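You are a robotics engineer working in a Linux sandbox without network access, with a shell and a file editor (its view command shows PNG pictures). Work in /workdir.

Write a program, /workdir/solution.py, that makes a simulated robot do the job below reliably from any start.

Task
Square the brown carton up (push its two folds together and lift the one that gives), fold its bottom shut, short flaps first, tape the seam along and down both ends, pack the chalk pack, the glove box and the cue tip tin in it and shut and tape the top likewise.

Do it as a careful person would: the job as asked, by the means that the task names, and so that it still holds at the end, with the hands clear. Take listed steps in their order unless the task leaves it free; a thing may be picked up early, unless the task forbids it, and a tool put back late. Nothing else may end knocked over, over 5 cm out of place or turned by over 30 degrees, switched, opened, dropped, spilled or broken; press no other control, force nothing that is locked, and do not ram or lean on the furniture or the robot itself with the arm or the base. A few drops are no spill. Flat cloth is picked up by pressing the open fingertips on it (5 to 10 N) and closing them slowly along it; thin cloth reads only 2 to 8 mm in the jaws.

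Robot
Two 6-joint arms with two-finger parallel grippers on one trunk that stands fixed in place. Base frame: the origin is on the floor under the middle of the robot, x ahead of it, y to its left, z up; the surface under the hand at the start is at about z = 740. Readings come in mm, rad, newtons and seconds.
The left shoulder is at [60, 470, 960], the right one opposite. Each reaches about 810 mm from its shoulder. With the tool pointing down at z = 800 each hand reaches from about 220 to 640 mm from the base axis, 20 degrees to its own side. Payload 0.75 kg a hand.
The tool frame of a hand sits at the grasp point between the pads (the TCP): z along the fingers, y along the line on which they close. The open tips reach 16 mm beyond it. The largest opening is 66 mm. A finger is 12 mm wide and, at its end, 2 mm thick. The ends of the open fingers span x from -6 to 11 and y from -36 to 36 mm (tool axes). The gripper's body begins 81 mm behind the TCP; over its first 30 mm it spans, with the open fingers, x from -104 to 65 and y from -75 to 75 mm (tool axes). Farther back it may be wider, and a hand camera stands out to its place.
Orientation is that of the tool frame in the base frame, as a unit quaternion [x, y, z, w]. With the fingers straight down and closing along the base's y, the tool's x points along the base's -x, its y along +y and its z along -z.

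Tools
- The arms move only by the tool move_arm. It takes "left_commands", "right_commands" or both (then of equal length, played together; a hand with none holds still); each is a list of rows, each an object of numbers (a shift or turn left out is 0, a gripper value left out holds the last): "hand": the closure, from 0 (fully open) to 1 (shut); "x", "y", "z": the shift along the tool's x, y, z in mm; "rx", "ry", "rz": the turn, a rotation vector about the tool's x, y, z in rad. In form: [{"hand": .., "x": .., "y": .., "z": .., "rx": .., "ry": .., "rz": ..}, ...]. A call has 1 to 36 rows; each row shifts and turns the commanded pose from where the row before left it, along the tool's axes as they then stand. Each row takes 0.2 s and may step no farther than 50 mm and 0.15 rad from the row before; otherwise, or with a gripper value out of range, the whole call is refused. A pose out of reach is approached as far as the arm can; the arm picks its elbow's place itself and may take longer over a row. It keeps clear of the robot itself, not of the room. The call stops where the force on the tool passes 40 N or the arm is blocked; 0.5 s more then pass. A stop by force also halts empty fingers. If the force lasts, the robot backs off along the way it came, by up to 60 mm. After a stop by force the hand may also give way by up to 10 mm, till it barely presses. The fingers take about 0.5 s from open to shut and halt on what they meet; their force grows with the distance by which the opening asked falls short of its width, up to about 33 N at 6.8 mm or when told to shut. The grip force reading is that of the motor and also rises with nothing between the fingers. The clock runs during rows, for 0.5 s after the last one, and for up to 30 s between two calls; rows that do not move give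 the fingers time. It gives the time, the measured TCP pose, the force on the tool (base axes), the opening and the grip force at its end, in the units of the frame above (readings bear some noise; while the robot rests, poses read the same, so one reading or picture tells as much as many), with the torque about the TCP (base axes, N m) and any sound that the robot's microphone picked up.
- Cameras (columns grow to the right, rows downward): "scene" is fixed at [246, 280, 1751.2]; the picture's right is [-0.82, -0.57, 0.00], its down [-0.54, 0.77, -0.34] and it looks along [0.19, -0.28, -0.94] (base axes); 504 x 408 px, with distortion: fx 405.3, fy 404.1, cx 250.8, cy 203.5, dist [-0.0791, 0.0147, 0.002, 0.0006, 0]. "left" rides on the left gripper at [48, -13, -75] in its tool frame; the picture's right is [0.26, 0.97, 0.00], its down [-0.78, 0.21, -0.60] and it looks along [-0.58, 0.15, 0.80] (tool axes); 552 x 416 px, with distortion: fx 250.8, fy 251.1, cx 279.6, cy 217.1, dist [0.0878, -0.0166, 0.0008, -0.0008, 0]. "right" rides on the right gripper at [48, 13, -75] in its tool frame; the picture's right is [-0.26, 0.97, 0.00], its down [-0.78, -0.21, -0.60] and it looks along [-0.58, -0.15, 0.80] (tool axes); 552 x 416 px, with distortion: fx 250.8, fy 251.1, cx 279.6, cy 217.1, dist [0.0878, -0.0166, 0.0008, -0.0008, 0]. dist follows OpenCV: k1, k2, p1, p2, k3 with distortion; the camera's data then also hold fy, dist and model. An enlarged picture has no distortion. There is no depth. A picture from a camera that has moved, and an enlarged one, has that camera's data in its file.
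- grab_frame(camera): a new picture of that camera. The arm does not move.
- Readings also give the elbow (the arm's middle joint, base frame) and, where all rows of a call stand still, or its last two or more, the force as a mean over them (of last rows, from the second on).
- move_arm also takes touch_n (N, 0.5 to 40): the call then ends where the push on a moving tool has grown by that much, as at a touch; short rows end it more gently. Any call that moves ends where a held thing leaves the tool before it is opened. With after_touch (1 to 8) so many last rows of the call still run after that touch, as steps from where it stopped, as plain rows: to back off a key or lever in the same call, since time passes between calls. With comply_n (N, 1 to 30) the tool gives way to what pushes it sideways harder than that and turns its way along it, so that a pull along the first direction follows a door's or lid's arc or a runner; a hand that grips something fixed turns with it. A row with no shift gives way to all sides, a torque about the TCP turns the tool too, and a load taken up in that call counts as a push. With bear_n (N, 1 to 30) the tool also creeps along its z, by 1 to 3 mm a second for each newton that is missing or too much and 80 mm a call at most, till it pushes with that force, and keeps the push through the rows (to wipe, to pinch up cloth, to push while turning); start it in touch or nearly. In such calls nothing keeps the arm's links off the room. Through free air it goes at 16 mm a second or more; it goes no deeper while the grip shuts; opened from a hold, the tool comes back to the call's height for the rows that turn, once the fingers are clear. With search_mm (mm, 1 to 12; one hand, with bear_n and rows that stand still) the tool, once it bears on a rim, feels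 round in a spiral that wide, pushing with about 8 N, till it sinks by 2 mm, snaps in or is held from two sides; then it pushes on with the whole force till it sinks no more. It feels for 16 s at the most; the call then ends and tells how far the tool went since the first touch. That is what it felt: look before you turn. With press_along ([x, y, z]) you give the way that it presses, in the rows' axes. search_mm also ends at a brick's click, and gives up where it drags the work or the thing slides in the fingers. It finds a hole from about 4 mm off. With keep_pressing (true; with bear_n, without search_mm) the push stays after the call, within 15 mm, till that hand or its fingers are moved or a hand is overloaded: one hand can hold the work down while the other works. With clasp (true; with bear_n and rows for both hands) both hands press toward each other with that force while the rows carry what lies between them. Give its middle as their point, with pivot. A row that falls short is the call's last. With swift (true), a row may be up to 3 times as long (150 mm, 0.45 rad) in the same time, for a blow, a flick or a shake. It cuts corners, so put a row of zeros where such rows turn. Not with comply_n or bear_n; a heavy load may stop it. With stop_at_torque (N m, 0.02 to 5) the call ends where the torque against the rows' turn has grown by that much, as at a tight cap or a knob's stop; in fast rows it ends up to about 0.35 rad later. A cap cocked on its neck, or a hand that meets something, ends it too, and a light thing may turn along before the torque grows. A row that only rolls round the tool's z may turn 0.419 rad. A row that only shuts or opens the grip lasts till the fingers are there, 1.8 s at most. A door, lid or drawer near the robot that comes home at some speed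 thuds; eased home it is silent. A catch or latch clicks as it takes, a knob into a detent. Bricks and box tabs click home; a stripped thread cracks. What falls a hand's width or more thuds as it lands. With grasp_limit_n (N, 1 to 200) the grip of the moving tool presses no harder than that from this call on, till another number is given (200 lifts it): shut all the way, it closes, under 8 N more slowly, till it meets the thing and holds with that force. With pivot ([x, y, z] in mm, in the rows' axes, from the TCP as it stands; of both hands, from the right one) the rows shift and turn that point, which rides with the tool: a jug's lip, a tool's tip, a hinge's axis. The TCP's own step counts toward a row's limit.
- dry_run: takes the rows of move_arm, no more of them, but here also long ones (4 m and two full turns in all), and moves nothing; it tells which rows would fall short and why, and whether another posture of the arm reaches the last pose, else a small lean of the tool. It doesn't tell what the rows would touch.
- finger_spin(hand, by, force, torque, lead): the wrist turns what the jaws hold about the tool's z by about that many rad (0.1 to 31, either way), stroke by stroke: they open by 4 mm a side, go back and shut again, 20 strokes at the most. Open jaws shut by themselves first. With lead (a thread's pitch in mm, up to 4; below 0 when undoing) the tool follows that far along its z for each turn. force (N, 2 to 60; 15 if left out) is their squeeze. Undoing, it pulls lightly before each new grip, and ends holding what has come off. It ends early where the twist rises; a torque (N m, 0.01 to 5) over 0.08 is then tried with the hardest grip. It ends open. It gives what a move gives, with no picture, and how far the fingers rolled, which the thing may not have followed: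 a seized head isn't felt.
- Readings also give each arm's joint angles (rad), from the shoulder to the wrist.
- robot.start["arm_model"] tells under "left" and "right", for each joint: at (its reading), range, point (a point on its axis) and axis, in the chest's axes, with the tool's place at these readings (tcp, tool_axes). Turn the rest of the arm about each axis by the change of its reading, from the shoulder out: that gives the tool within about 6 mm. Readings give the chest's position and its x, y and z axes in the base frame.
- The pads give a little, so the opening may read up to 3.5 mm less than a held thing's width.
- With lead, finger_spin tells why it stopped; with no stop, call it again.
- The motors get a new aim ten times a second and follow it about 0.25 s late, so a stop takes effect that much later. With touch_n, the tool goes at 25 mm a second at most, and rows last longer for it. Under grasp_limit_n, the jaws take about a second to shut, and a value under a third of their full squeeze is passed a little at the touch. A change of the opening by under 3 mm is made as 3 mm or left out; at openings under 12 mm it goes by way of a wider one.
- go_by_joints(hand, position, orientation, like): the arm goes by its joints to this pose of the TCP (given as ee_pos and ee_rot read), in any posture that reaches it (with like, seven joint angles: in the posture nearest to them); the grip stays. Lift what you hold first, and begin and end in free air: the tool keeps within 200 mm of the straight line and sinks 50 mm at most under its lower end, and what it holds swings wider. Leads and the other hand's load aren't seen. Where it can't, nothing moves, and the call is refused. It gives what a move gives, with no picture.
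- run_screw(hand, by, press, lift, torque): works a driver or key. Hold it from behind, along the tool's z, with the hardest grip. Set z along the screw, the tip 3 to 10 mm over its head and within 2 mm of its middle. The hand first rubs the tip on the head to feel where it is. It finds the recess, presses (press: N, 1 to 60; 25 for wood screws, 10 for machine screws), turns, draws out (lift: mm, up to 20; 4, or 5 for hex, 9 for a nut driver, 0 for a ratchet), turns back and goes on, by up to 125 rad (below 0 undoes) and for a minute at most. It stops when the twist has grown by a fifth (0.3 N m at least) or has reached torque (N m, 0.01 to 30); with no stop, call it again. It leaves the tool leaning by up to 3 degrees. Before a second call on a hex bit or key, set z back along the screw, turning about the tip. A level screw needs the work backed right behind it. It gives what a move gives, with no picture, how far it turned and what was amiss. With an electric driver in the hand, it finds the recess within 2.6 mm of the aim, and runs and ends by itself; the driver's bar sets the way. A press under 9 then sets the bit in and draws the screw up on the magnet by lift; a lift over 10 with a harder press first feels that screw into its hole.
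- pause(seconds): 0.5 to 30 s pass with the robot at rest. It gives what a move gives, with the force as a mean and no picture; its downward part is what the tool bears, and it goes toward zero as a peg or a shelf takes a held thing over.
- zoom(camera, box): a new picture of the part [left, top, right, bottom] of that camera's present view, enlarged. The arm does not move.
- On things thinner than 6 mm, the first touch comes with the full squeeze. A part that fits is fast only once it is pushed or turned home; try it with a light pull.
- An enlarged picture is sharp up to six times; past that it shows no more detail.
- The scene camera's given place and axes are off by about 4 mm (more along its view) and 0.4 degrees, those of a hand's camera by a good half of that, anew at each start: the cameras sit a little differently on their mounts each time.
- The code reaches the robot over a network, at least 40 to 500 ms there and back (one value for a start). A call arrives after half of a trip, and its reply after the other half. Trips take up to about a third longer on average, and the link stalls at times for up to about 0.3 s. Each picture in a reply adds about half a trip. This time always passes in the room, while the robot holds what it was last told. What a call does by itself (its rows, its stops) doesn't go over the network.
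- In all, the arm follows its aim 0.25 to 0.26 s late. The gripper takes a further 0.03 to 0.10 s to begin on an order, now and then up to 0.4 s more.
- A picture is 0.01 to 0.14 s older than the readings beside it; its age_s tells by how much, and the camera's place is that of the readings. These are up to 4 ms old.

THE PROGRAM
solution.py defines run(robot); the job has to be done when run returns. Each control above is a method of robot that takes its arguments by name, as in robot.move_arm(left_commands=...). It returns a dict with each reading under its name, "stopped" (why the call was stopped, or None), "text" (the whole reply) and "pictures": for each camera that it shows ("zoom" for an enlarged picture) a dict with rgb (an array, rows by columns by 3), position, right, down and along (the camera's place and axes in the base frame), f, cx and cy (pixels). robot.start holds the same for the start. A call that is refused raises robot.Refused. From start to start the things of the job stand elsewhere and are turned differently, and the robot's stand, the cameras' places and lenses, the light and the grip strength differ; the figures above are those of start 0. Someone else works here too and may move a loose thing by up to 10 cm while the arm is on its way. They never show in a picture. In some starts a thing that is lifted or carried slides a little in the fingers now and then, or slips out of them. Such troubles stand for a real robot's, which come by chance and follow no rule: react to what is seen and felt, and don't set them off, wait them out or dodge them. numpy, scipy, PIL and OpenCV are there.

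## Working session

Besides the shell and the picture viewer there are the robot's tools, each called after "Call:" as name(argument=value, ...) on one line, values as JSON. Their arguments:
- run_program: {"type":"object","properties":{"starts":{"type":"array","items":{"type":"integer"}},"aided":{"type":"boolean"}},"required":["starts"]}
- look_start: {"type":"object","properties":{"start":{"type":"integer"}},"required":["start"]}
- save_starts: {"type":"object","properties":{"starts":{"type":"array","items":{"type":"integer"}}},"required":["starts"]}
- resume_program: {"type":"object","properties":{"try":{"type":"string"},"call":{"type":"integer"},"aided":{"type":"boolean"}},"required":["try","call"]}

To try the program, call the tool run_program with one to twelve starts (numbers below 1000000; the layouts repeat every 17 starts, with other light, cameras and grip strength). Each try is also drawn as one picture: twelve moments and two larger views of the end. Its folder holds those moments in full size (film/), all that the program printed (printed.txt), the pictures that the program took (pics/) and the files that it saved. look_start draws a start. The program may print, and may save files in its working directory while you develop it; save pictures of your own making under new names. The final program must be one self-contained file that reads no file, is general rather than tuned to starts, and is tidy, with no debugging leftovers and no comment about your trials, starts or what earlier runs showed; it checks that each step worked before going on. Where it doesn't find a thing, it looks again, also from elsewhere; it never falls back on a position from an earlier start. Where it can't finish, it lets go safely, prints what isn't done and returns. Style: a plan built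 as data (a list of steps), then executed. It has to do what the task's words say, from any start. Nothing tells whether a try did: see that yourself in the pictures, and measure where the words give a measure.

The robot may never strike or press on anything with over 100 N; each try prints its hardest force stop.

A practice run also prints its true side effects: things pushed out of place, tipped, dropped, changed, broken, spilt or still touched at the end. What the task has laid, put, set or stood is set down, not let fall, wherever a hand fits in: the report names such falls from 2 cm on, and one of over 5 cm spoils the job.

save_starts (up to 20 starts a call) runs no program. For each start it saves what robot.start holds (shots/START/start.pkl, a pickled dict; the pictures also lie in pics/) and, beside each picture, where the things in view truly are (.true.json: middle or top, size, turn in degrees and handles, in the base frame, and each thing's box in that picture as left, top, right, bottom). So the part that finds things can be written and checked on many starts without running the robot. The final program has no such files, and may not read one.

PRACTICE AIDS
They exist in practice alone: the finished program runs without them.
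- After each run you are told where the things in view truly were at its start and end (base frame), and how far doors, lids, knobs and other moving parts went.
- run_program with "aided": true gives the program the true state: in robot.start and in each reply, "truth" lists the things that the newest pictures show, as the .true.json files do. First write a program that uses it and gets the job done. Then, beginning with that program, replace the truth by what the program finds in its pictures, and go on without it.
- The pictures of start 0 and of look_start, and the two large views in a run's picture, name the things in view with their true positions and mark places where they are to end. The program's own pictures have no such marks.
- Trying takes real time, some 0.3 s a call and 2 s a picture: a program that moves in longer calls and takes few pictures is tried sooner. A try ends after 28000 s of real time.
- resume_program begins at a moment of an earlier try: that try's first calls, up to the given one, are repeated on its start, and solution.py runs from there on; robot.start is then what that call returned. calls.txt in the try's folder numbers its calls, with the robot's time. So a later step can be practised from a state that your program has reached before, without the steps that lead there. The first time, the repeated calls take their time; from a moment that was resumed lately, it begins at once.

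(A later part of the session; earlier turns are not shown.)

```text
truly, at the start (base frame, mm): brown carton middle [405.0, -55.0, 742.0], turned -90.0 degrees; chalk pack middle [589.0, 180.0, 753.0], turned 60.0 degrees; brown carton inside top [360.0, -55.0, 818.0], turned -90.0 degrees; glove box middle [482.0, 286.0, 756.0], turned -53.0 degrees; cue tip tin middle [297.0, 103.0, 752.0], turned 47.0 degrees; brown carton left bottom flap middle [320.0, -20.0, 748.0], turned to 0.0 degrees (shut 90.0, open 0.0); brown carton front bottom flap middle [316.0, -55.0, 742.0], turned to 0.0 degrees (shut 90.0, open 0.0); brown carton back bottom flap middle [316.0, -205.0, 751.0], turned to 0.0 degrees (shut 90.0, open 0.0); brown carton left wall middle [405.0, -20.0, 748.0], turned to 2.0 degrees (shut 90.0, open 0.0); brown carton back wall middle [405.0, -205.0, 751.0], turned to 178.0 degrees (shut 90.0, open 0.0); brown carton left top flap middle [490.0, -20.0, 748.0], turned to 0.0 degrees (shut 90.0, open 0.0); brown carton front top flap middle [494.0, -55.0, 742.0], turned to 0.0 degrees (shut 90.0, open 0.0); brown carton back top flap middle [494.0, -205.0, 751.0], turned to 0.0 degrees (shut 90.0, open 0.0)
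truly, at the end (base frame, mm): brown carton middle [358.0, -42.0, 792.0], turned 5.0 degrees; brown carton back top flap middle [376.0, -156.0, 843.0], turned to 90.2 degrees (shut 90.0, open 0.0); brown carton left top flap middle [295.0, -123.0, 839.0], turned to 90.1 degrees (shut 90.0, open 0.0); brown carton front top flap middle [362.0, -80.0, 843.0], turned to 90.3 degrees (shut 90.0, open 0.0); brown carton back wall middle [380.0, -194.0, 792.0], turned to 92.6 degrees (shut 90.0, open 0.0); brown carton right top flap middle [443.0, -112.0, 839.0], turned to 90.2 degrees (shut 90.0, open 0.0); brown carton left wall middle [258.0, -128.0, 792.0], turned to 87.4 degrees (shut 90.0, open 0.0); brown carton right wall middle [480.0, -107.0, 792.0], turned to 87.4 degrees (shut 90.0, open 0.0)
truly, parts that move: brown carton left bottom flap turns from 90 (shut) to 0 (open) degrees: 0 at the start, 0 to 150.1 on the way, 89.7 at the end; brown carton front bottom flap turns from 90 (shut) to 0 (open) degrees: 0 at the start, -1.9 to 90.3 on the way, 90 at the end; brown carton back bottom flap turns from 90 (shut) to 0 (open) degrees: 0 at the start, -1.5 to 90.3 on the way, 90 at the end; brown carton left wall turns from 90 (shut) to 0 (open) degrees: 2 at the start, 2 to 135 on the way, 87.4 at the end; brown carton back wall turns from 90 (shut) to 0 (open) degrees: 178 at the start, 45 to 178 on the way, 92.6 at the end; brown carton left top flap turns from 90 (shut) to 0 (open) degrees: 0 at the start, 0 to 150.3 on the way, 90.1 at the end; brown carton front top flap turns from 90 (shut) to 0 (open) degrees: 0 at the start, -48.9 to 90.3 on the way, 90.3 at the end; brown carton back top flap turns from 90 (shut) to 0 (open) degrees: 0 at the start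, -48.2 to 90.3 on the way, 90.2 at the end
The carton is packed and taped.

start 106: the program ran to its end; ended at 878 s after 467 calls; force stops 0; side effects: none; picture: runs/106_start106/film.png
truly, at the start (base frame, mm): brown carton middle [424.0, -56.0, 742.0], turned -114.0 degrees; chalk pack middle [512.0, 155.0, 753.0], turned -159.0 degrees; brown carton inside top [383.0, -38.0, 818.0], turned -114.0 degrees; glove box middle [352.0, 291.0, 756.0], turned -149.0 degrees; cue tip tin middle [283.0, 110.0, 752.0], turned -2.0 degrees; brown carton back bottom flap middle [283.0, -158.0, 751.0], turned to 0.0 degrees (shut 90.0, open 0.0); brown carton back wall middle [364.0, -193.0, 751.0], turned to 178.0 degrees (shut 90.0, open 0.0); brown carton front bottom flap middle [343.0, -20.0, 742.0], turned to 0.0 degrees (shut 90.0, open 0.0); brown carton left bottom flap middle [361.0, 10.0, 748.0], turned to 0.0 degrees (shut 90.0, open 0.0); brown carton left wall middle [438.0, -24.0, 748.0], turned to 2.0 degrees (shut 90.0, open 0.0); brown carton back top flap middle [446.0, -229.0, 751.0], turned to 0.0 degrees (shut 90.0, open 0.0); brown carton front top flap middle [506.0, -91.0, 742.0], turned to 0.0 degrees (shut 90.0, open 0.0); brown carton left top flap middle [516.0, -58.0, 748.0], turned to 0.0 degrees (shut 90.0, open 0.0); leaflet middle [731.0, -142.0, 873.0], turned -88.0 degrees; red tape gun middle [483.0, -450.0, 769.0], turned 1.0 degrees
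truly, at the end (base frame, mm): brown carton middle [370.0, -39.0, 792.0], turned 6.0 degrees; brown carton back top flap middle [389.0, -153.0, 843.0], turned to 90.3 degrees (shut 90.0, open 0.0); brown carton left top flap middle [308.0, -122.0, 839.0], turned to 90.1 degrees (shut 90.0, open 0.0); brown carton front top flap middle [374.0, -77.0, 843.0], turned to 90.3 degrees (shut 90.0, open 0.0); brown carton back wall middle [393.0, -191.0, 792.0], turned to 92.6 degrees (shut 90.0, open 0.0); brown carton right top flap middle [455.0, -108.0, 839.0], turned to 90.0 degrees (shut 90.0, open 0.0); brown carton left wall middle [270.0, -128.0, 792.0], turned to 87.4 degrees (shut 90.0, open 0.0); brown carton right wall middle [493.0, -102.0, 792.0], turned to 87.4 degrees (shut 90.0, open 0.0)
truly, parts that move: brown carton back bottom flap turns from 90 (shut) to 0 (open) degrees: 0 at the start, 0 to 90.3 on the way, 90 at the end; brown carton back wall turns from 90 (shut) to 0 (open) degrees: 178 at the start, 45.1 to 178 on the way, 92.6 at the end; brown carton front bottom flap turns from 90 (shut) to 0 (open) degrees: 0 at the start, -1.8 to 90.3 on the way, 90 at the end; brown carton left bottom flap turns from 90 (shut) to 0 (open) degrees: 0 at the start, 0 to 150.3 on the way, 89.7 at the end; brown carton left wall turns from 90 (shut) to 0 (open) degrees: 2 at the start, 2 to 134.9 on the way, 87.4 at the end; brown carton back top flap turns from 90 (shut) to 0 (open) degrees: 0 at the start, -46 to 90.3 on the way, 90.3 at the end; brown carton front top flap turns from 90 (shut) to 0 (open) degrees: 0 at the start, -49.5 to 90.3 on the way, 90.3 at the end; brown carton left top flap turns from 90 (shut) to 0 (open) degrees: 0 at the start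, 0 to 151.1 on the way, 90.1 at the end
The carton is packed and taped.

start 107: the program ran to its end; ended at 961 s after 479 calls; force stops 0; side effects: none; picture: runs/106_start107/film.png
truly, at the start (base frame, mm): brown carton middle [424.0, -86.0, 742.0], turned -88.0 degrees; chalk pack middle [672.0, 221.0, 753.0], turned -28.0 degrees; brown carton inside top [380.0, -88.0, 818.0], turned -88.0 degrees; glove box middle [469.0, 90.0, 756.0], turned 34.0 degrees; cue tip tin middle [347.0, 236.0, 752.0], turned -24.0 degrees; brown carton back wall middle [431.0, -236.0, 751.0], turned to 178.0 degrees (shut 90.0, open 0.0); brown carton back bottom flap middle [342.0, -240.0, 751.0], turned to 0.0 degrees (shut 90.0, open 0.0); brown carton front bottom flap middle [335.0, -90.0, 742.0], turned to 0.0 degrees (shut 90.0, open 0.0); brown carton left wall middle [423.0, -51.0, 748.0], turned to 2.0 degrees (shut 90.0, open 0.0); brown carton left bottom flap middle [338.0, -55.0, 748.0], turned to 0.0 degrees (shut 90.0, open 0.0); brown carton back top flap middle [519.0, -232.0, 751.0], turned to 0.0 degrees (shut 90.0, open 0.0); brown carton front top flap middle [513.0, -83.0, 742.0], turned to 0.0 degrees (shut 90.0, open 0.0); brown carton left top flap middle [508.0, -48.0, 748.0], turned to 0.0 degrees (shut 90.0, open 0.0); leaflet middle [726.0, -97.0, 873.0], turned -93.0 degrees; red tape gun middle [501.0, -470.0, 769.0], turned 25.0 degrees
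truly, at the end (base frame, mm): brown carton middle [366.0, -29.0, 792.0], turned 6.0 degrees; brown carton back top flap middle [385.0, -143.0, 843.0], turned to 90.3 degrees (shut 90.0, open 0.0); brown carton left top flap middle [304.0, -112.0, 839.0], turned to 90.0 degrees (shut 90.0, open 0.0); brown carton front top flap middle [370.0, -67.0, 843.0], turned to 90.3 degrees (shut 90.0, open 0.0); brown carton back wall middle [389.0, -181.0, 792.0], turned to 92.6 degrees (shut 90.0, open 0.0); brown carton right top flap middle [451.0, -99.0, 839.0], turned to 90.0 degrees (shut 90.0, open 0.0); brown carton left wall middle [266.0, -117.0, 792.0], turned to 87.4 degrees (shut 90.0, open 0.0); brown carton right wall middle [488.0, -93.0, 792.0], turned to 87.4 degrees (shut 90.0, open 0.0)
truly, parts that move: brown carton back wall turns from 90 (shut) to 0 (open) degrees: 178 at the start, 45 to 178 on the way, 92.6 at the end; brown carton back bottom flap turns from 90 (shut) to 0 (open) degrees: 0 at the start, -1.5 to 90.3 on the way, 90 at the end; brown carton front bottom flap turns from 90 (shut) to 0 (open) degrees: 0 at the start, -2.6 to 90.3 on the way, 90 at the end; brown carton left wall turns from 90 (shut) to 0 (open) degrees: 2 at the start, 2 to 135 on the way, 87.4 at the end; brown carton left bottom flap turns from 90 (shut) to 0 (open) degrees: 0 at the start, 0 to 149.6 on the way, 89.7 at the end; brown carton back top flap turns from 90 (shut) to 0 (open) degrees: 0 at the start, -52.7 to 90.3 on the way, 90.3 at the end; brown carton front top flap turns from 90 (shut) to 0 (open) degrees: 0 at the start, -52.9 to 90.3 on the way, 90.3 at the end; brown carton left top flap turns from 90 (shut) to 0 (open) degrees: 0 at the start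, 0 to 150.6 on the way, 90 at the end
The carton is packed and taped.

start 108: the program ran to its end; ended at 1022 s after 477 calls; force stops 0; side effects: none; picture: runs/106_start108/film.png
truly, at the start (base frame, mm): brown carton middle [455.0, -55.0, 742.0], turned -90.0 degrees; chalk pack middle [668.0, 146.0, 753.0], turned 9.0 degrees; brown carton inside top [410.0, -55.0, 818.0], turned -90.0 degrees; glove box middle [440.0, 253.0, 756.0], turned 138.0 degrees; cue tip tin middle [547.0, 111.0, 752.0], turned -84.0 degrees; brown carton back bottom flap middle [366.0, -205.0, 751.0], turned to 0.0 degrees (shut 90.0, open 0.0); brown carton front bottom flap middle [366.0, -55.0, 742.0], turned to 0.0 degrees (shut 90.0, open 0.0); brown carton back wall middle [455.0, -205.0, 751.0], turned to 178.0 degrees (shut 90.0, open 0.0); brown carton left bottom flap middle [370.0, -20.0, 748.0], turned to 0.0 degrees (shut 90.0, open 0.0); brown carton left wall middle [455.0, -20.0, 748.0], turned to 2.0 degrees (shut 90.0, open 0.0); brown carton back top flap middle [544.0, -205.0, 751.0], turned to 0.0 degrees (shut 90.0, open 0.0); brown carton front top flap middle [544.0, -55.0, 742.0], turned to 0.0 degrees (shut 90.0, open 0.0); brown carton left top flap middle [540.0, -20.0, 748.0], turned to 0.0 degrees (shut 90.0, open 0.0); red tape gun middle [484.0, -463.0, 769.0], turned 5.0 degrees
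truly, at the end (base frame, mm): brown carton middle [380.0, -37.0, 792.0], turned 6.0 degrees; brown carton back top flap middle [397.0, -152.0, 843.0], turned to 90.3 degrees (shut 90.0, open 0.0); brown carton left top flap middle [317.0, -119.0, 839.0], turned to 90.1 degrees (shut 90.0, open 0.0); brown carton front top flap middle [383.0, -75.0, 843.0], turned to 90.3 degrees (shut 90.0, open 0.0); brown carton back wall middle [401.0, -190.0, 792.0], turned to 92.5 degrees (shut 90.0, open 0.0); brown carton right top flap middle [464.0, -108.0, 839.0], turned to 90.0 degrees (shut 90.0, open 0.0); brown carton left wall middle [279.0, -124.0, 792.0], turned to 87.5 degrees (shut 90.0, open 0.0); brown carton right wall middle [502.0, -103.0, 792.0], turned to 87.5 degrees (shut 90.0, open 0.0)
truly, parts that move: brown carton back bottom flap turns from 90 (shut) to 0 (open) degrees: 0 at the start, 0 to 90.3 on the way, 90 at the end; brown carton front bottom flap turns from 90 (shut) to 0 (open) degrees: 0 at the start, -1.8 to 90.3 on the way, 90 at the end; brown carton back wall turns from 90 (shut) to 0 (open) degrees: 178 at the start, 45 to 178 on the way, 92.5 at the end; brown carton left bottom flap turns from 90 (shut) to 0 (open) degrees: 0 at the start, 0 to 149.6 on the way, 89.7 at the end; brown carton left wall turns from 90 (shut) to 0 (open) degrees: 2 at the start, 2 to 135 on the way, 87.5 at the end; brown carton back top flap turns from 90 (shut) to 0 (open) degrees: 0 at the start, -50.5 to 90.3 on the way, 90.3 at the end; brown carton front top flap turns from 90 (shut) to 0 (open) degrees: 0 at the start, -52.5 to 90.3 on the way, 90.3 at the end; brown carton left top flap turns from 90 (shut) to 0 (open) degrees: 0 at the start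, 0 to 150.5 on the way, 90.1 at the end
The carton is packed and taped.

start 109: the program ran to its end; ended at 895 s after 467 calls; force stops 0; side effects: none; picture: runs/106_start109/film.png
truly, at the start (base frame, mm): brown carton middle [344.0, -6.0, 742.0], turned -88.0 degrees; chalk pack middle [432.0, 296.0, 753.0], turned -161.0 degrees; brown carton inside top [300.0, -8.0, 818.0], turned -88.0 degrees; glove box middle [658.0, 180.0, 756.0], turned 106.0 degrees; cue tip tin middle [549.0, -10.0, 752.0], turned -177.0 degrees; brown carton back wall middle [350.0, -156.0, 751.0], turned to 178.0 degrees (shut 90.0, open 0.0); brown carton back bottom flap middle [261.0, -159.0, 751.0], turned to 0.0 degrees (shut 90.0, open 0.0); brown carton back top flap middle [439.0, -152.0, 751.0], turned to 0.0 degrees (shut 90.0, open 0.0); brown carton left wall middle [343.0, 29.0, 748.0], turned to 2.0 degrees (shut 90.0, open 0.0); brown carton front bottom flap middle [256.0, -9.0, 742.0], turned to 0.0 degrees (shut 90.0, open 0.0); brown carton front top flap middle [433.0, -3.0, 742.0], turned to 0.0 degrees (shut 90.0, open 0.0); brown carton left bottom flap middle [258.0, 26.0, 748.0], turned to 0.0 degrees (shut 90.0, open 0.0); brown carton left top flap middle [428.0, 32.0, 748.0], turned to 0.0 degrees (shut 90.0, open 0.0); red tape gun middle [437.0, -422.0, 769.0], turned 0.0 degrees; leaflet middle [770.0, -133.0, 873.0], turned -80.0 degrees
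truly, at the end (base frame, mm): brown carton middle [369.0, -37.0, 792.0], turned 7.0 degrees; brown carton back top flap middle [389.0, -151.0, 843.0], turned to 90.3 degrees (shut 90.0, open 0.0); brown carton left top flap middle [308.0, -120.0, 839.0], turned to 90.1 degrees (shut 90.0, open 0.0); brown carton front top flap middle [374.0, -75.0, 843.0], turned to 90.3 degrees (shut 90.0, open 0.0); brown carton back wall middle [393.0, -189.0, 792.0], turned to 92.6 degrees (shut 90.0, open 0.0); brown carton right top flap middle [455.0, -106.0, 839.0], turned to 90.0 degrees (shut 90.0, open 0.0); brown carton left wall middle [270.0, -126.0, 792.0], turned to 87.4 degrees (shut 90.0, open 0.0); brown carton right wall middle [492.0, -100.0, 792.0], turned to 87.4 degrees (shut 90.0, open 0.0)
truly, parts that move: brown carton back wall turns from 90 (shut) to 0 (open) degrees: 178 at the start, 45 to 178 on the way, 92.6 at the end; brown carton back bottom flap turns from 90 (shut) to 0 (open) degrees: 0 at the start, 0 to 90.3 on the way, 90 at the end; brown carton back top flap turns from 90 (shut) to 0 (open) degrees: 0 at the start, -45.5 to 90.3 on the way, 90.3 at the end; brown carton left wall turns from 90 (shut) to 0 (open) degrees: 2 at the start, 2 to 135 on the way, 87.4 at the end; brown carton front bottom flap turns from 90 (shut) to 0 (open) degrees: 0 at the start, -1.5 to 90.3 on the way, 90 at the end; brown carton front top flap turns from 90 (shut) to 0 (open) degrees: 0 at the start, -46.8 to 90.3 on the way, 90.3 at the end; brown carton left bottom flap turns from 90 (shut) to 0 (open) degrees: 0 at the start, 0 to 150 on the way, 89.7 at the end; brown carton left top flap turns from 90 (shut) to 0 (open) degrees: 0 at the start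, -0.2 to 151.2 on the way, 90.1 at the end
The carton is packed and taped.

start 110: the program ran to its end; ended at 873 s after 495 calls; force stops 0; side effects: none; picture: runs/106_start110/film.png
truly, at the start (base frame, mm): brown carton middle [455.0, -55.0, 742.0], turned -90.0 degrees; chalk pack middle [616.0, 193.0, 753.0], turned -109.0 degrees; brown carton inside top [410.0, -55.0, 818.0], turned -90.0 degrees; glove box middle [497.0, 154.0, 756.0], turned -129.0 degrees; cue tip tin middle [409.0, 254.0, 752.0], turned 49.0 degrees; brown carton front bottom flap middle [366.0, -55.0, 742.0], turned to 0.0 degrees (shut 90.0, open 0.0); brown carton left bottom flap middle [370.0, -20.0, 748.0], turned to 0.0 degrees (shut 90.0, open 0.0); brown carton back bottom flap middle [366.0, -205.0, 751.0], turned to 0.0 degrees (shut 90.0, open 0.0); brown carton left wall middle [455.0, -20.0, 748.0], turned to 2.0 degrees (shut 90.0, open 0.0); brown carton back wall middle [455.0, -205.0, 751.0], turned to 178.0 degrees (shut 90.0, open 0.0); brown carton right bottom flap middle [370.0, -240.0, 744.0], turned to -0.0 degrees (shut 90.0, open 0.0); brown carton right wall middle [455.0, -240.0, 744.0], turned to 2.0 degrees (shut 90.0, open 0.0); brown carton left top flap middle [540.0, -20.0, 748.0], turned to 0.0 degrees (shut 90.0, open 0.0); brown carton front top flap middle [544.0, -55.0, 742.0], turned to 0.0 degrees (shut 90.0, open 0.0); brown carton back top flap middle [544.0, -205.0, 751.0], turned to 0.0 degrees (shut 90.0, open 0.0)
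truly, at the end (base frame, mm): brown carton middle [382.0, -193.0, 792.0], turned -174.0 degrees; brown carton front top flap middle [378.0, -155.0, 843.0], turned to 90.3 degrees (shut 90.0, open 0.0); brown carton right top flap middle [297.0, -123.0, 839.0], turned to 90.0 degrees (shut 90.0, open 0.0); brown carton back top flap middle [363.0, -79.0, 843.0], turned to 90.3 degrees (shut 90.0, open 0.0); brown carton left top flap middle [444.0, -111.0, 839.0], turned to 90.2 degrees (shut 90.0, open 0.0); brown carton right wall middle [259.0, -129.0, 792.0], turned to 87.4 degrees (shut 90.0, open 0.0); brown carton back wall middle [359.0, -41.0, 792.0], turned to 92.6 degrees (shut 90.0, open 0.0); brown carton front bottom flap middle [378.0, -155.0, 742.0], turned to 90.0 degrees (shut 90.0, open 0.0); brown carton left wall middle [482.0, -105.0, 792.0], turned to 87.4 degrees (shut 90.0, open 0.0)
truly, parts that move: brown carton front bottom flap turns from 90 (shut) to 0 (open) degrees: 0 at the start, -1.8 to 90.3 on the way, 90 at the end; brown carton left bottom flap turns from 90 (shut) to 0 (open) degrees: 0 at the start, 0 to 150 on the way, 89.7 at the end; brown carton back bottom flap turns from 90 (shut) to 0 (open) degrees: 0 at the start, 0 to 90.3 on the way, 90 at the end; brown carton left wall turns from 90 (shut) to 0 (open) degrees: 2 at the start, 2 to 135 on the way, 87.4 at the end; brown carton back wall turns from 90 (shut) to 0 (open) degrees: 178 at the start, 45 to 178 on the way, 92.6 at the end; brown carton right bottom flap turns from 90 (shut) to 0 (open) degrees: -0 at the start, -0 to 150 on the way, 89.7 at the end; brown carton right wall turns from 90 (shut) to 0 (open) degrees: 2 at the start, 2 to 135 on the way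, 87.4 at the end; brown carton left top flap turns from 90 (shut) to 0 (open) degrees: 0 at the start, 0 to 150.4 on the way, 90.2 at the end
The carton is packed and taped.

start 111: the program ran to its end; ended at 1000 s after 572 calls; force stops 0; side effects: none; picture: runs/106_start111/film.png
truly, at the start (base frame, mm): brown carton middle [419.0, -29.0, 742.0], turned -76.0 degrees; chalk pack middle [553.0, 288.0, 753.0], turned -11.0 degrees; brown carton inside top [376.0, -40.0, 818.0], turned -76.0 degrees; glove box middle [359.0, 341.0, 756.0], turned 113.0 degrees; cue tip tin middle [397.0, 142.0, 752.0], turned -5.0 degrees; brown carton left bottom flap middle [328.0, -16.0, 748.0], turned to 0.0 degrees (shut 90.0, open 0.0); brown carton front bottom flap middle [333.0, -51.0, 742.0], turned to 0.0 degrees (shut 90.0, open 0.0); brown carton left wall middle [410.0, 5.0, 748.0], turned to 2.0 degrees (shut 90.0, open 0.0); brown carton left top flap middle [493.0, 26.0, 748.0], turned to 0.0 degrees (shut 90.0, open 0.0); brown carton back bottom flap middle [370.0, -196.0, 751.0], turned to 0.0 degrees (shut 90.0, open 0.0); brown carton front top flap middle [505.0, -7.0, 742.0], turned to 0.0 degrees (shut 90.0, open 0.0); brown carton back wall middle [456.0, -174.0, 751.0], turned to 178.0 degrees (shut 90.0, open 0.0); brown carton right bottom flap middle [382.0, -229.0, 744.0], turned to -0.0 degrees (shut 90.0, open 0.0); brown carton right wall middle [465.0, -209.0, 744.0], turned to 2.0 degrees (shut 90.0, open 0.0); brown carton back top flap middle [542.0, -153.0, 751.0], turned to 0.0 degrees (shut 90.0, open 0.0)
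truly, at the end (base frame, mm): brown carton middle [389.0, -193.0, 792.0], turned -174.0 degrees; brown carton front top flap middle [385.0, -155.0, 843.0], turned to 90.3 degrees (shut 90.0, open 0.0); brown carton right top flap middle [304.0, -124.0, 839.0], turned to 90.0 degrees (shut 90.0, open 0.0); brown carton back top flap middle [370.0, -79.0, 843.0], turned to 90.3 degrees (shut 90.0, open 0.0); brown carton left top flap middle [451.0, -111.0, 839.0], turned to 90.2 degrees (shut 90.0, open 0.0); brown carton right wall middle [266.0, -129.0, 792.0], turned to 87.4 degrees (shut 90.0, open 0.0); brown carton back wall middle [366.0, -41.0, 792.0], turned to 92.6 degrees (shut 90.0, open 0.0); brown carton front bottom flap middle [385.0, -155.0, 742.0], turned to 90.0 degrees (shut 90.0, open 0.0); brown carton left wall middle [489.0, -105.0, 792.0], turned to 87.4 degrees (shut 90.0, open 0.0)
truly, parts that move: brown carton left bottom flap turns from 90 (shut) to 0 (open) degrees: 0 at the start, 0 to 149.9 on the way, 89.7 at the end; brown carton front bottom flap turns from 90 (shut) to 0 (open) degrees: 0 at the start, -1.8 to 90.3 on the way, 90 at the end; brown carton left wall turns from 90 (shut) to 0 (open) degrees: 2 at the start, 2 to 135 on the way, 87.4 at the end; brown carton left top flap turns from 90 (shut) to 0 (open) degrees: 0 at the start, 0 to 151.1 on the way, 90.2 at the end; brown carton back bottom flap turns from 90 (shut) to 0 (open) degrees: 0 at the start, 0 to 90.3 on the way, 90 at the end; brown carton front top flap turns from 90 (shut) to 0 (open) degrees: 0 at the start, -46.4 to 90.3 on the way, 90.3 at the end; brown carton back wall turns from 90 (shut) to 0 (open) degrees: 178 at the start, 45 to 178 on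 the way, 92.6 at the end; brown carton right bottom flap turns from 90 (shut) to 0 (open) degrees: -0 at the start, -0 to 150.2 on the way, 89.7 at the end
Setback while trying to learn how the arms and cameras are misread: the carton was moved during the survey
The carton is packed and taped.

start 112: the program ran to its end; ended at 813 s after 465 calls; force stops 0; side effects: none; picture: runs/106_start112/film.png
truly, at the start (base frame, mm): brown carton middle [330.0, -53.0, 742.0], turned -79.0 degrees; chalk pack middle [542.0, 228.0, 753.0], turned -133.0 degrees; brown carton inside top [287.0, -62.0, 818.0], turned -79.0 degrees; glove box middle [420.0, 133.0, 756.0], turned 118.0 degrees; cue tip tin middle [294.0, 215.0, 752.0], turned -159.0 degrees; brown carton left wall middle [323.0, -19.0, 748.0], turned to 2.0 degrees (shut 90.0, open 0.0); brown carton left top flap middle [407.0, -2.0, 748.0], turned to 0.0 degrees (shut 90.0, open 0.0); brown carton front top flap middle [417.0, -35.0, 742.0], turned to 0.0 degrees (shut 90.0, open 0.0); brown carton left bottom flap middle [240.0, -35.0, 748.0], turned to 0.0 degrees (shut 90.0, open 0.0); brown carton front bottom flap middle [243.0, -70.0, 742.0], turned to 0.0 degrees (shut 90.0, open 0.0); brown carton back wall middle [360.0, -200.0, 751.0], turned to 178.0 degrees (shut 90.0, open 0.0); brown carton back top flap middle [447.0, -182.0, 751.0], turned to 0.0 degrees (shut 90.0, open 0.0); brown carton back bottom flap middle [273.0, -217.0, 751.0], turned to 0.0 degrees (shut 90.0, open 0.0); red tape gun middle [450.0, -455.0, 769.0], turned 19.0 degrees
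truly, at the end (base frame, mm): brown carton middle [374.0, -37.0, 792.0], turned 4.0 degrees; brown carton back top flap middle [389.0, -151.0, 843.0], turned to 90.2 degrees (shut 90.0, open 0.0); brown carton left top flap middle [309.0, -117.0, 839.0], turned to 90.0 degrees (shut 90.0, open 0.0); brown carton front top flap middle [377.0, -75.0, 843.0], turned to 90.3 degrees (shut 90.0, open 0.0); brown carton back wall middle [392.0, -189.0, 792.0], turned to 92.5 degrees (shut 90.0, open 0.0); brown carton right top flap middle [456.0, -109.0, 839.0], turned to 90.1 degrees (shut 90.0, open 0.0); brown carton left wall middle [271.0, -122.0, 792.0], turned to 87.5 degrees (shut 90.0, open 0.0); brown carton right wall middle [494.0, -104.0, 792.0], turned to 87.5 degrees (shut 90.0, open 0.0)
truly, parts that move: brown carton left wall turns from 90 (shut) to 0 (open) degrees: 2 at the start, 2 to 135 on the way, 87.5 at the end; brown carton left top flap turns from 90 (shut) to 0 (open) degrees: 0 at the start, 0 to 150.6 on the way, 90 at the end; brown carton front top flap turns from 90 (shut) to 0 (open) degrees: 0 at the start, -44.9 to 90.3 on the way, 90.3 at the end; brown carton left bottom flap turns from 90 (shut) to 0 (open) degrees: 0 at the start, 0 to 150.5 on the way, 89.7 at the end; brown carton front bottom flap turns from 90 (shut) to 0 (open) degrees: 0 at the start, -1.8 to 90.3 on the way, 90 at the end; brown carton back wall turns from 90 (shut) to 0 (open) degrees: 178 at the start, 45 to 178 on the way, 92.5 at the end; brown carton back top flap turns from 90 (shut) to 0 (open) degrees: 0 at the start, -48.5 to 90.3 on the way, 90.2 at the end; brown carton back bottom flap turns from 90 (shut) to 0 (open) degrees: 0 at the start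, -1.4 to 90.3 on the way, 90 at the end
The carton is packed and taped.

start 113: the program ran to its end; ended at 927 s after 505 calls; force stops 0; side effects: none; picture: runs/106_start113/film.png
truly, at the start (base frame, mm): brown carton middle [427.0, -50.0, 742.0], turned -80.0 degrees; chalk pack middle [603.0, 145.0, 753.0], turned 176.0 degrees; brown carton inside top [383.0, -57.0, 818.0], turned -80.0 degrees; glove box middle [424.0, 163.0, 756.0], turned -155.0 degrees; cue tip tin middle [281.0, 214.0, 752.0], turned 167.0 degrees; brown carton left wall middle [421.0, -15.0, 748.0], turned to 2.0 degrees (shut 90.0, open 0.0); brown carton left bottom flap middle [337.0, -29.0, 748.0], turned to 0.0 degrees (shut 90.0, open 0.0); brown carton left top flap middle [505.0, -1.0, 748.0], turned to 0.0 degrees (shut 90.0, open 0.0); brown carton front bottom flap middle [339.0, -64.0, 742.0], turned to 0.0 degrees (shut 90.0, open 0.0); brown carton front top flap middle [515.0, -35.0, 742.0], turned to 0.0 degrees (shut 90.0, open 0.0); brown carton back bottom flap middle [364.0, -212.0, 751.0], turned to 0.0 degrees (shut 90.0, open 0.0); brown carton back wall middle [452.0, -198.0, 751.0], turned to 178.0 degrees (shut 90.0, open 0.0); brown carton back top flap middle [539.0, -183.0, 751.0], turned to 0.0 degrees (shut 90.0, open 0.0)
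truly, at the end (base frame, mm): brown carton middle [377.0, -195.0, 792.0], turned -174.0 degrees; brown carton front top flap middle [373.0, -157.0, 843.0], turned to 90.3 degrees (shut 90.0, open 0.0); brown carton right top flap middle [292.0, -125.0, 839.0], turned to 90.0 degrees (shut 90.0, open 0.0); brown carton back top flap middle [358.0, -81.0, 843.0], turned to 90.3 degrees (shut 90.0, open 0.0); brown carton left top flap middle [439.0, -113.0, 839.0], turned to 90.2 degrees (shut 90.0, open 0.0); brown carton right wall middle [255.0, -131.0, 792.0], turned to 87.4 degrees (shut 90.0, open 0.0); brown carton back wall middle [354.0, -43.0, 792.0], turned to 92.6 degrees (shut 90.0, open 0.0); brown carton left wall middle [477.0, -107.0, 792.0], turned to 87.4 degrees (shut 90.0, open 0.0)
truly, parts that move: brown carton left wall turns from 90 (shut) to 0 (open) degrees: 2 at the start, 2 to 135 on the way, 87.4 at the end; brown carton left bottom flap turns from 90 (shut) to 0 (open) degrees: 0 at the start, 0 to 150.1 on the way, 89.7 at the end; brown carton left top flap turns from 90 (shut) to 0 (open) degrees: 0 at the start, 0 to 151.2 on the way, 90.2 at the end; brown carton front bottom flap turns from 90 (shut) to 0 (open) degrees: 0 at the start, -0.5 to 90.3 on the way, 90 at the end; brown carton front top flap turns from 90 (shut) to 0 (open) degrees: 0 at the start, -45.6 to 90.3 on the way, 90.3 at the end; brown carton back bottom flap turns from 90 (shut) to 0 (open) degrees: 0 at the start, 0 to 90.3 on the way, 90 at the end; brown carton back wall turns from 90 (shut) to 0 (open) degrees: 178 at the start, 45 to 178 on the way, 92.6 at the end; brown carton back top flap turns from 90 (shut) to 0 (open) degrees: 0 at the start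, -55.2 to 90.3 on the way, 90.3 at the end
The carton is packed and taped.
```

View /workdir/runs/106_start104/film.png

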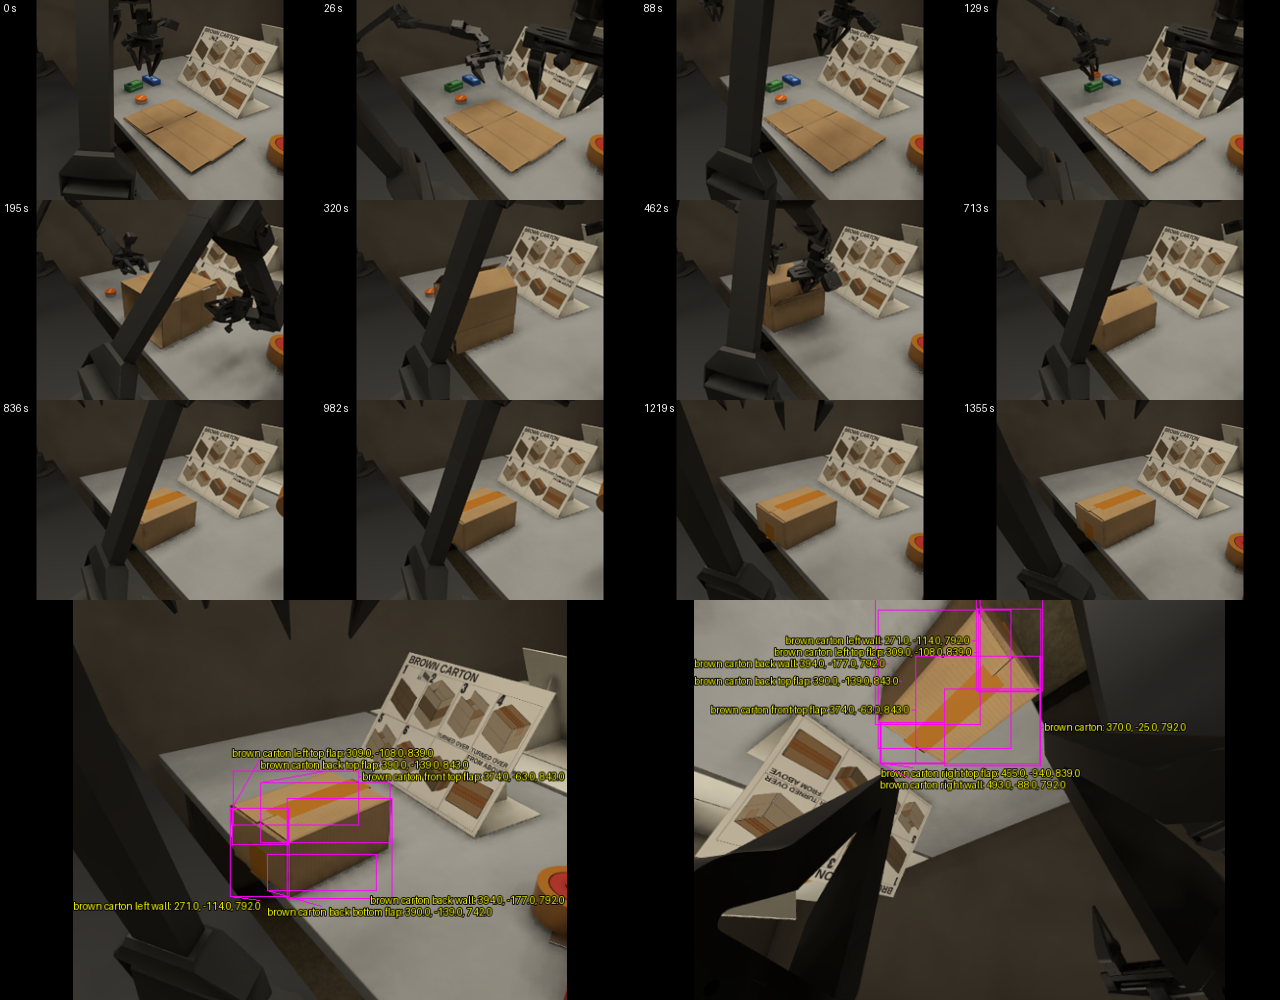

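```bash
cd /workdir; ls runs/106_start104 runs/106_start104/film; ls runs/106_start104/pics | wc -l; cat src/p7_tape.py
```

```text
runs/106_start104:
calls.txt
film
film.png
pics
printed.txt
solution.py

runs/106_start104/film:
00_0s.png
01_26s.png
02_88s.png
03_129s.png
04_195s.png
05_320s.png
06_462s.png
07_713s.png
08_836s.png
09_982s.png
10_1219s.png
11_1355s.png
676


# ---------------------------------------------------------------- the tape gun

ROLLER = np.array([142.0, -51, GUN_MIDDLE])
HANDLE_WIDTH = 24
GUN_ROOM = 16
FREE_TABLE = np.array([470.0, -490, TABLE])
PADS = np.array([0, 0, 12.0])
HOISTING = ((60, 160, 8), (-2, 55, 3), (0, 0, 3), (10, 120, 3), (30, 230, 4), (10, 290, 4))
LAYING_DOWN = ((90, 280, 18), (140, 226, 24), (104, 200, 22), (64, 167, 18), (29, 118, 14), (7, 61, 9), (0, 15, 4), (0, -1, 3),
               (-2, 45, 3), (-7, 130, 3))
RIGHTING = Aim(np.array([480.0, -450, 1010]), frame(leaning(Y, 30), -Y), at=PADS)


@dataclass
class Mount:
    """How the gun sits in the right hand's tool frame."""
    axes: np.ndarray
    origin: np.ndarray

    @property
    def droop(self):
        return np.degrees(np.arctan2(self.axes[2, 0], self.axes[0, 0]))

    def moved(self, droop=0.0, twist=0.0, slide=ZERO):
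        """The gun turned between the pads, twisted against them about its roller's axis, and slid."""
        R = turn(-Y * droop) @ turn(self.axes[:, 2] * twist)
        return Mount(R @ self.axes, PADS + R @ (self.origin + self.axes @ slide - PADS))


def mount_gun(job, mount):
    arm = job.arms["right"]
    job.held["right"], job.mount = GUN, mount
    arm.weight, arm.weight_at = 4.0, mount.origin + mount.axes @ [10, -5, GUN_MIDDLE]
    arm.carried = np.array([[154, -51, 4], [154, -51, 53], [36, 63, 4], [36, 63, 53], [90, 9, 4], [90, 9, 53]]) \
        @ mount.axes.T + mount.origin


def holding_gun(job, roller, ahead, lean, twist=0, push=ZERO):
    """The aim that has the roller there, rolling against `ahead` with the handle leaning that way."""
    down, right, mount = leaning(ahead, lean), cross(ahead, Z), job.mount.moved(twist=twist)
    axes = np.column_stack([down, cross(right, down), right])
    return Aim(roller, axes @ mount.axes.T, push, 1, mount.origin + mount.axes @ ROLLER)


def handle_path(job, pose, stops):
    """Aims over the lying gun's handle, as (forth, up, lean).

    The wrist's stop lies about in line with the gun, so they may be a little askew, best to the side on which it tapes.
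    """
    arm, handle = job.arms["right"], turn(Z * pose[2]) @ HANDLE + [pose[0], pose[1], TABLE]

    def path(askew):
        ahead = heading(pose[2] + askew)
        return [Aim(handle + ahead * forth + Z * up, frame(leaning(ahead, lean), ahead), grip=1, at=PADS)
                for forth, up, lean in stops]

    def merit(askew):
        aims = path(askew)
        return min(arm.ease(aims), 3) - abs(askew) / 10 + 2 * (arm.joints_for(aims[0])[5] < 0)

    return path(max(range(-16, 17, 2), key=merit))


def wind_wrist(job, goal):
    """Makes a long turn of the wrist, if the goal needs one, with the gun hanging low over the free table."""
    rolls = job.arms["right"].q[5], job.arms["right"].joints_for(goal)[5]
    if abs(rolls[1] - rolls[0]) > 2.6:
        q = inverse("right", FREE_TABLE + [65, 0, 275], frame(-Z, Y))
        for roll_angle in rolls:
            job.travel(right=Aim(*forward("right", np.append(q[:5], roll_angle))))


def lies_at(pose, place):
    return norm(pose[:2] - place[:2]) < 35 and abs(wrap(pose[2] - place[2])) < 22


def tip_gun_over(job, pose):
    """Pushes the gun that stands on its roll over onto a side, towards the free part of the table."""
    foot, side = np.array([pose[0], pose[1], TABLE]), heading(pose[2] + 90)
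    side = side * np.sign(side @ (FREE_TABLE - foot))
    outwards = unit((foot - shoulder("right")) * [1, 1, 0])
    paths = [[Aim(foot + side * forth + Z * up, frame(leaning(outwards, lean), side * sense), grip=1, at=Z * 16)
              for forth, up in ((-60, 190), (-55, 66), (0, 99), (32, 108), (-10, 190))] for lean in (0, 10, 20) for sense in (1, -1)]
    hover, *push = max(paths, key=lambda path: min(job.arms["right"].ease(path), 8))
    job.travel(right=hover)
    job.move((15, 6, 6, 20), right=push)


def locate_gun(job):
    """Finds the tape gun lying and tells which way up. Where someone else has put it is its home from then on."""
    for views in job.surveys("right"):
        seen = find_thing(views, [GUN] if job.gun_home is None else [GUN, UPTURNED_GUN, GUN_ON_EDGE], job.things)
        if seen and seen.name == GUN_ON_EDGE:
            job.gun_rest = None
            tip_gun_over(job, seen.pose)
        elif seen:
            if job.gun_home is None or job.gun_rest is not None and seen.name == GUN and not lies_at(seen.pose, job.gun_rest):
                job.gun_home = job.gun_rest = seen.pose
            job.things[seen.name] = seen.pose
            return seen.name
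    raise Setback("the tape gun is not to be seen lying on the table")


def fetch_gun(job):
    """Finds the gun and, if its handle cannot be taken there, draws it by its roll onto the free part of the table."""
    for _ in range(4):
        name = locate_gun(job)
        pose, carton = job.things[name], job.carton.shape()
        path = handle_path(job, pose, HOISTING)
        if job.arms["right"].ease(path) > 0 and carton.distance(path[2].tcp + HAND_POINTS @ path[2].R.T) > 5:
            return name
        start = on_table(KINDS[name].shape, pose).centres[0] + Z * 26
        path = drawing_path(job, "right", start, np.append(FREE_TABLE[:2] - [20, 0], start[2]), 12, [carton])
        if path is None:
            break
        job.gun_rest = None
        draw(job, "right", name, path)
    raise Setback("the tape gun lies out of reach")


def reach_for_gun(job):
    """Brings the open fingers round the gun's handle, looking twice on the way; tells which way up it lies."""
    for attempt in range(4):
        name = fetch_gun(job)
        pose = job.things[name]
        job.travel(right=handle_path(job, pose, HOISTING)[0].but(grip=closure_for(55)))
        hover = job.arms["right"].aim
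        if sighted(job, name, "right", hover.p):
            job.move(25, 2, right=handle_path(job, pose, HOISTING)[1].but(grip=None))
            if attempt > 1 or not has_moved(job.views_past_carton(hover.p, 200, "right"), name, pose):
                job.things[name] = pose
                job.move(8, 2, right=handle_path(job, pose, HOISTING)[2].but(-Z * UPTURNED_SAG * (name != GUN), grip=None))
                return name
            job.move(25, right=hover)
    raise Setback("the tape gun does not stay put")


def grasp_gun(job):
    """Takes the lying gun lightly by its handle; tells which way up it lies."""
    name, arm = reach_for_gun(job), job.arms["right"]
    miss = arm.aim.R.T @ arm.error() * [1, 0, 1]
    job.gun_rest = None
    job.grip("right", 1, 7, grasp_limit_n=22)
    if not holds(job, "right", HANDLE_WIDTH):
        release(job, "right", 55)
        raise Setback("the tape gun's handle is not between the fingers")
    axes = arm.aim.R.T @ frame(Z, arm.aim.R[:, 0])
    mount_gun(job, Mount(axes, PADS - axes @ HANDLE - miss).moved(72))
    return name


def hoist_gun(job, name):
    """Lifts the gun till it has swung into line with the fingers, an upturned one by the far side, and grips it hard."""
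    job.move(20, right=handle_path(job, job.things[name], HOISTING)[3:])
    if name == UPTURNED_GUN:
        wind_wrist(job, RIGHTING)
        job.travel(right=RIGHTING)
    job.grip("right", 1, 3, grasp_limit_n=200)


def measure_gun(job):
    """Looks along the gun, with the bare table behind it, to learn how it has settled in the grip."""
    aim = holding_gun(job, FREE_TABLE + [-50, 10, 75], X, 5)
    wind_wrist(job, aim)
    job.travel(right=aim)
    shape, views = Boxes.of(TAPE_ROLL + gun_handle(30)), [job.view("right")]
    p, R = job.arms["right"].pose()

    def build(x):
        mount = job.mount.moved(x[0], x[1], np.array(x[2:]))
        return shape.placed(R @ mount.axes, p + R @ mount.origin)

    fit = max((refine(views, build, WARM, [droop, 0, 0, 0, 0], (10, 2, 3, 1, 2), (14, 8, 4, 3), 4)
               for droop in range(-15, 16, 5)), key=lambda fit: fit.edges)
    if fit.edges < 25 or fit.share < 0.6:
        raise Setback("the tape gun is not to be seen in the hand")
    mount_gun(job, job.mount.moved(fit.x[0], 0, fit.x[2:]))
    if not 50 < job.mount.droop < 90:
        raise Setback("the tape gun hangs askew in the hand")


def lay_gun_down(job, place, lifted=True):
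    """Lays the gun down at a place, or slides it there; lifted, it turns level in the grip once its roller meets the table."""
    hover, *arc, aim, near, clear = handle_path(job, place, LAYING_DOWN)
    if lifted:
        wind_wrist(job, hover)
        job.travel(right=hover)
    job.move(15, right=arc if lifted else arc[-1])
    job.arms["right"].weight = 0.0
    job.move(6, 2, right=aim)
    release(job, "right", 55)
    job.move((10, 25), right=[near.but(grip=None), clear.but(grip=None)])


def gun_room(job, pose):
    """How far the gun, lying there, keeps from where the right hand works on the carton."""
    gun, c = on_table(KINDS[GUN].shape, pose), job.carton
    aim = lifter(c, c.skew).but(-c.axes[1] * 10)
    at_fold = gun.distance(aim.tcp + HAND_POINTS @ aim.R.T) if c.stance == LYING else np.inf
    return min(at_fold, -330 - gun.corners()[..., 1].max())


def gun_home(job):
    return job.gun_home


def gun_aside(job):
    """The gun's home or, if that is far off or in the way, a place nearer or to the right of it."""
    pivot = shoulder("right") * [1, 1, 0]
    span = job.gun_home - pivot
    span[:2] *= min(1, 525 / norm(span[:2]))
    places = [pivot + turn(-Z * angle) @ span - Z * angle for angle in (0, *range(8, 30, 3))]
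    return places[0] if gun_room(job, places[0]) > GUN_ROOM else max(places, key=lambda place: min(gun_room(job, place), 45))


def put_gun(job, choose):
    """Sees to it that the gun lies at the chosen place, the right way up."""
    arm = job.arms["right"]
    for _ in range(4):
        if "right" in job.held and holds(job, "right", HANDLE_WIDTH):
            lay_gun_down(job, choose(job))
        elif "right" in job.held:
            release(job, "right", 55)
        if locate_gun(job) == GUN and lies_at(job.things[GUN], choose(job)):
            job.gun_rest = job.things[GUN]
            return
        name, place = grasp_gun(job), choose(job)
        there = handle_path(job, place, LAYING_DOWN)[-4]
        if name == GUN and norm(there.p - arm.aim.p) < 200 and angle_between(there.R, arm.aim.R) < 35 and arm.ease([arm.aim, there]) > 0:
            lay_gun_down(job, place, lifted=False)
        else:
            hoist_gun(job, name)
    raise Setback("the tape gun does not come to its place")


def recover_gun(job):
    """Lays the gun down if it is in the hand, and fetches it if it has strayed."""
    if job.gun_home is not None and job.gun_rest is None:
        put_gun(job, gun_aside)


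# ---------------------------------------------------------------- taping

# The roller's way: along the seam, over the shut flaps, the handle's lean, its twist in the grip, the push along and down.
# A firm push twists the handle by six degrees, till its tail lies against a finger.
# Low on the far end the handle must stay steep, or the gun's side plate meets the edge and lifts the roller off.
BESIDE_THE_CARTON = ((80, 0, 10, 0, 0, 0),)
DOWN_THE_FAR_END = ((146, 15, 30, 0, 0, 0), (142, -15, 22, 0, 0, 0), (134, -46, 12, 0, 0, 0))
STICKING_ON = ((126, -46, 13, 6, -7, 0),)
UP_THE_FAR_END = ((126, -30, 15, 6, -7, 0), (126, -16, 20, 6, -6, 0), (126, -3, 28, 6, -6, 0))
OVER_THE_FAR_EDGE = ((125, 12, 32, 6, -5, 0), (122, 29, 35, 6, -1, 0), (102, 12, 38, 6, -1, 11), (65, 12, 38, 6, -1, 11))
ALONG_THE_SEAM = ((-70, 12, 44, 6, -1, 11),)
ROUND_THE_NEAR_EDGE = ((-105, 12, 46, 6, -1, 11), (-112, 12, 47, 0, 0, 3), (-124, 10, 50, -1, 0, 1), (-133, 2, 53, -1, 0, 0),
                       (-135, -9, 56, -1, 0, 0), (-133, -14, 56, 0, 0, 0))
DOWN_THE_NEAR_END = ((-126, -31, 55, -6, 6, 0), (-126, -44, 55, -6, 6, 0))
CUTTING = ((-126, -44, 42, -6, 6, 0), (-126, -44, 33, -6, 6, 0))
CLEAR_OF_THE_END = ((-145, -42, 34, -1, 0, 0), (-150, -20, 36, -1, 0, 0), (-155, 30, 40, -1, 0, 0))
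PULLING_OFF = ((-195, 50, 55, 0, 0, 0),)
PAST_THE_CORNER = ((-155, 30, 20, 0, 0, 0),)

# The cameras' places along, across and over the taped carton, and the points that they look at, along it and over it.
INSPECTIONS = ({"left": (-215, 160, 150, -80, -30), "right": (240, -150, 110, 160, 0)},
               {"left": (-235, 120, 190, -60, -30), "right": (240, -190, 50, 100, 0)},
               {"left": (-215, 160, 150, -60, -30), "right": (215, -150, 110, 160, 0)})


def roller_aims(job, c, way, across=0):
    """The aims along a way, with the handle leaning farther where the arm would not reach."""
    arm, ahead, aims = job.arms["right"], c.axes[0], []
    for along, height, lean, twist, forth, down in way:
        roller = c.point(along, across, c.crease + BOARD / 2 + height)
        options = [holding_gun(job, roller, ahead, lean + more, twist, ahead * forth - Z * down) for more in range(9)]
        aims.append(max(options, key=lambda aim: min(arm.margin(arm.joints_for(aim)), 6)))
    return aims


def straddle(c, height, down=0.0, against=0.0):
    """The open left fingers, one on each long flap; they take up the roller's push, which would tip the carton."""
    way = heading(c.pose[2] - 27)
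    return Aim(c.point(-32, 0, c.crease + BOARD / 2 + height), frame(leaning(way, 45), way),
               -0.9 * against * c.axes[0] - Z * down, 0, np.array([-5, 0, 16.0]))


def steadier(c, height, down=0.0, against=0.0):
    """The shut left fingers, on the seam behind the gun."""
    way = heading(c.pose[2] - 85)
    return Aim(c.point(50, 0, c.crease + BOARD / 2 + height), frame(leaning(way, 45), -way),
               -0.5 * against * c.axes[0] - Z * down, 1, np.array([5, 0, 16.0]))


def roll(job, c, way, holder=None, step=6):
    """Runs the roller along a way while the left hand holds the carton against it."""
    aims = roller_aims(job, c, way)
    left = {"left": [holder(c, 0, 19, aim.push @ c.axes[0]) for aim in aims]} if holder else {}
    job.move(step, right=aims, **left)


def lay_tape(job):
    """Shuts the long flaps with the left hand and runs the gun up the far end, along the seam and down the near end."""
    job.carton = facing(job.carton, X)
    measure_gun(job)
    c = job.approach_carton(lambda c: {"left": straddle(c, 85), "right": roller_aims(job, c, BESIDE_THE_CARTON, -240)[0]})
    if not holds(job, "right", HANDLE_WIDTH):
        raise Setback("the tape gun has slipped out of the hand")
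    ahead, left = c.axes
    job.move((15, 7), left=[straddle(c, 50), straddle(c, 20, 9), straddle(c, 0, 18)])
    if job.arms["left"].error()[2] > 8:
        raise Setback("the long flaps do not shut")
    job.move(30, right=roller_aims(job, c, DOWN_THE_FAR_END, -120)[0])
    roll(job, c, DOWN_THE_FAR_END, straddle, (25, 15, 10))
    job.sounds = ""
    roll(job, c, STICKING_ON + UP_THE_FAR_END + OVER_THE_FAR_EDGE, straddle)
    if "rip" not in job.sounds:
        raise Setback("the tape has not taken hold of the far end")
    job.move((8, 10, 20, 30), left=[straddle(c, 0), straddle(c, 18), straddle(c, 50).but(left * 90),
                                    steadier(c, 90).but(left * 110 - ahead * 30)])
    roll(job, c, ALONG_THE_SEAM, step=8)
    job.move((30, 20, 6), left=[steadier(c, 70).but(left * 70), steadier(c, 15), steadier(c, 0), steadier(c, 0, 19)])
    torn = "snap" in job.sounds
    roll(job, c, ROUND_THE_NEAR_EDGE + DOWN_THE_NEAR_END, steadier)
    roll(job, c, CUTTING, steadier)
    roll(job, c, CLEAR_OF_THE_END, steadier, (6, 12, 20))
    if "snap" not in job.sounds:
        roll(job, c, PULLING_OFF, steadier, 15)
    job.move(30, right=roller_aims(job, c, PAST_THE_CORNER, -140) + roller_aims(job, c, BESIDE_THE_CARTON, -240))
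    job.move((8, 25), left=[steadier(c, 0), steadier(c, 90).but(left * 60)])
    if torn:
        raise Setback("the tape has torn on the seam")
    job.carton = replace(c, flaps=(90, 90, 90, 90), taped=True)


def show_tape(views, spots, normal, left):
    """For each spot on a face's middle line, whether some view shows it more orange than the card on both sides."""
    shown = np.zeros(len(spots), bool)
    for view in views:
        if unit(view.C - spots.mean(0)) @ normal > 0.25:
            rgb = view.sample(view.project(spots[:, None] + np.array([-60, -50, 50, 60, -5, 5])[:, None] * left))
            orange = np.log(rgb[..., 0] / rgb[..., 1]).reshape(-1, 3, 2)
            card = orange[:, :2].mean(2)
            shown |= (card.min(1) > 0.1) & (orange[:, 2].min(1) > card.max(1) + 0.05)
    return shown


def tape_spots(c, tab=34):
    """Where the tape should show on the seam and on both ends, and the way that each of these faces."""
    parts = {"seam": (np.array([c.point(along, 0, c.crease + BOARD / 2) for along in range(-95, 96, 10)]), Z)}
    for name, s in (("near end", -1), ("far end", 1)):
        parts[name] = np.array([c.point(s * (LENGTH / 2 + BOARD), 0, c.crease - depth) for depth in range(10, tab + 1, 4)]), s * c.axes[0]
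    return parts


def shows_taped_seam(job, c):
    return show_tape(job.views(c.point(0, 0, c.crease), 200, SIDE), *tape_spots(c)["seam"], c.axes[1]).mean() > 0.85


def untaped_parts(job, tab):
    """Looks at the seam and that far down both ends; names those where the tape does not lie."""
    job.carton = c = facing(job.locate_carton(), X)
    views = []
    for look in INSPECTIONS:
        job.travel(**{hand: gaze(hand, c.point(along, across, c.crease + rise), c.point(target, 0, c.crease + height))
                      for hand, (along, across, rise, target, height) in look.items()})
        views += job.views(job.carton_middle(), 200, SIDE)
        missing = [name for name, part in tape_spots(c, tab).items() if show_tape(views, *part, c.axes[1]).mean() < 0.85]
        if not missing:
            break
    return missing


def tape_seam(job):
    carry(job, TAPING_POSE[job.carton.stance], 18)
    if "right" not in job.held:
        hoist_gun(job, grasp_gun(job))
    lay_tape(job)


def inspect_tape(job):
    """Lays another strip over the first if that does not cover the seam and both ends."""
    if untaped_parts(job, 46):
        tape_seam(job)
        put_gun(job, gun_aside)
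        missing = untaped_parts(job, 34)
        if missing:
            raise Setback("no tape on the " + " and the ".join(missing))
```

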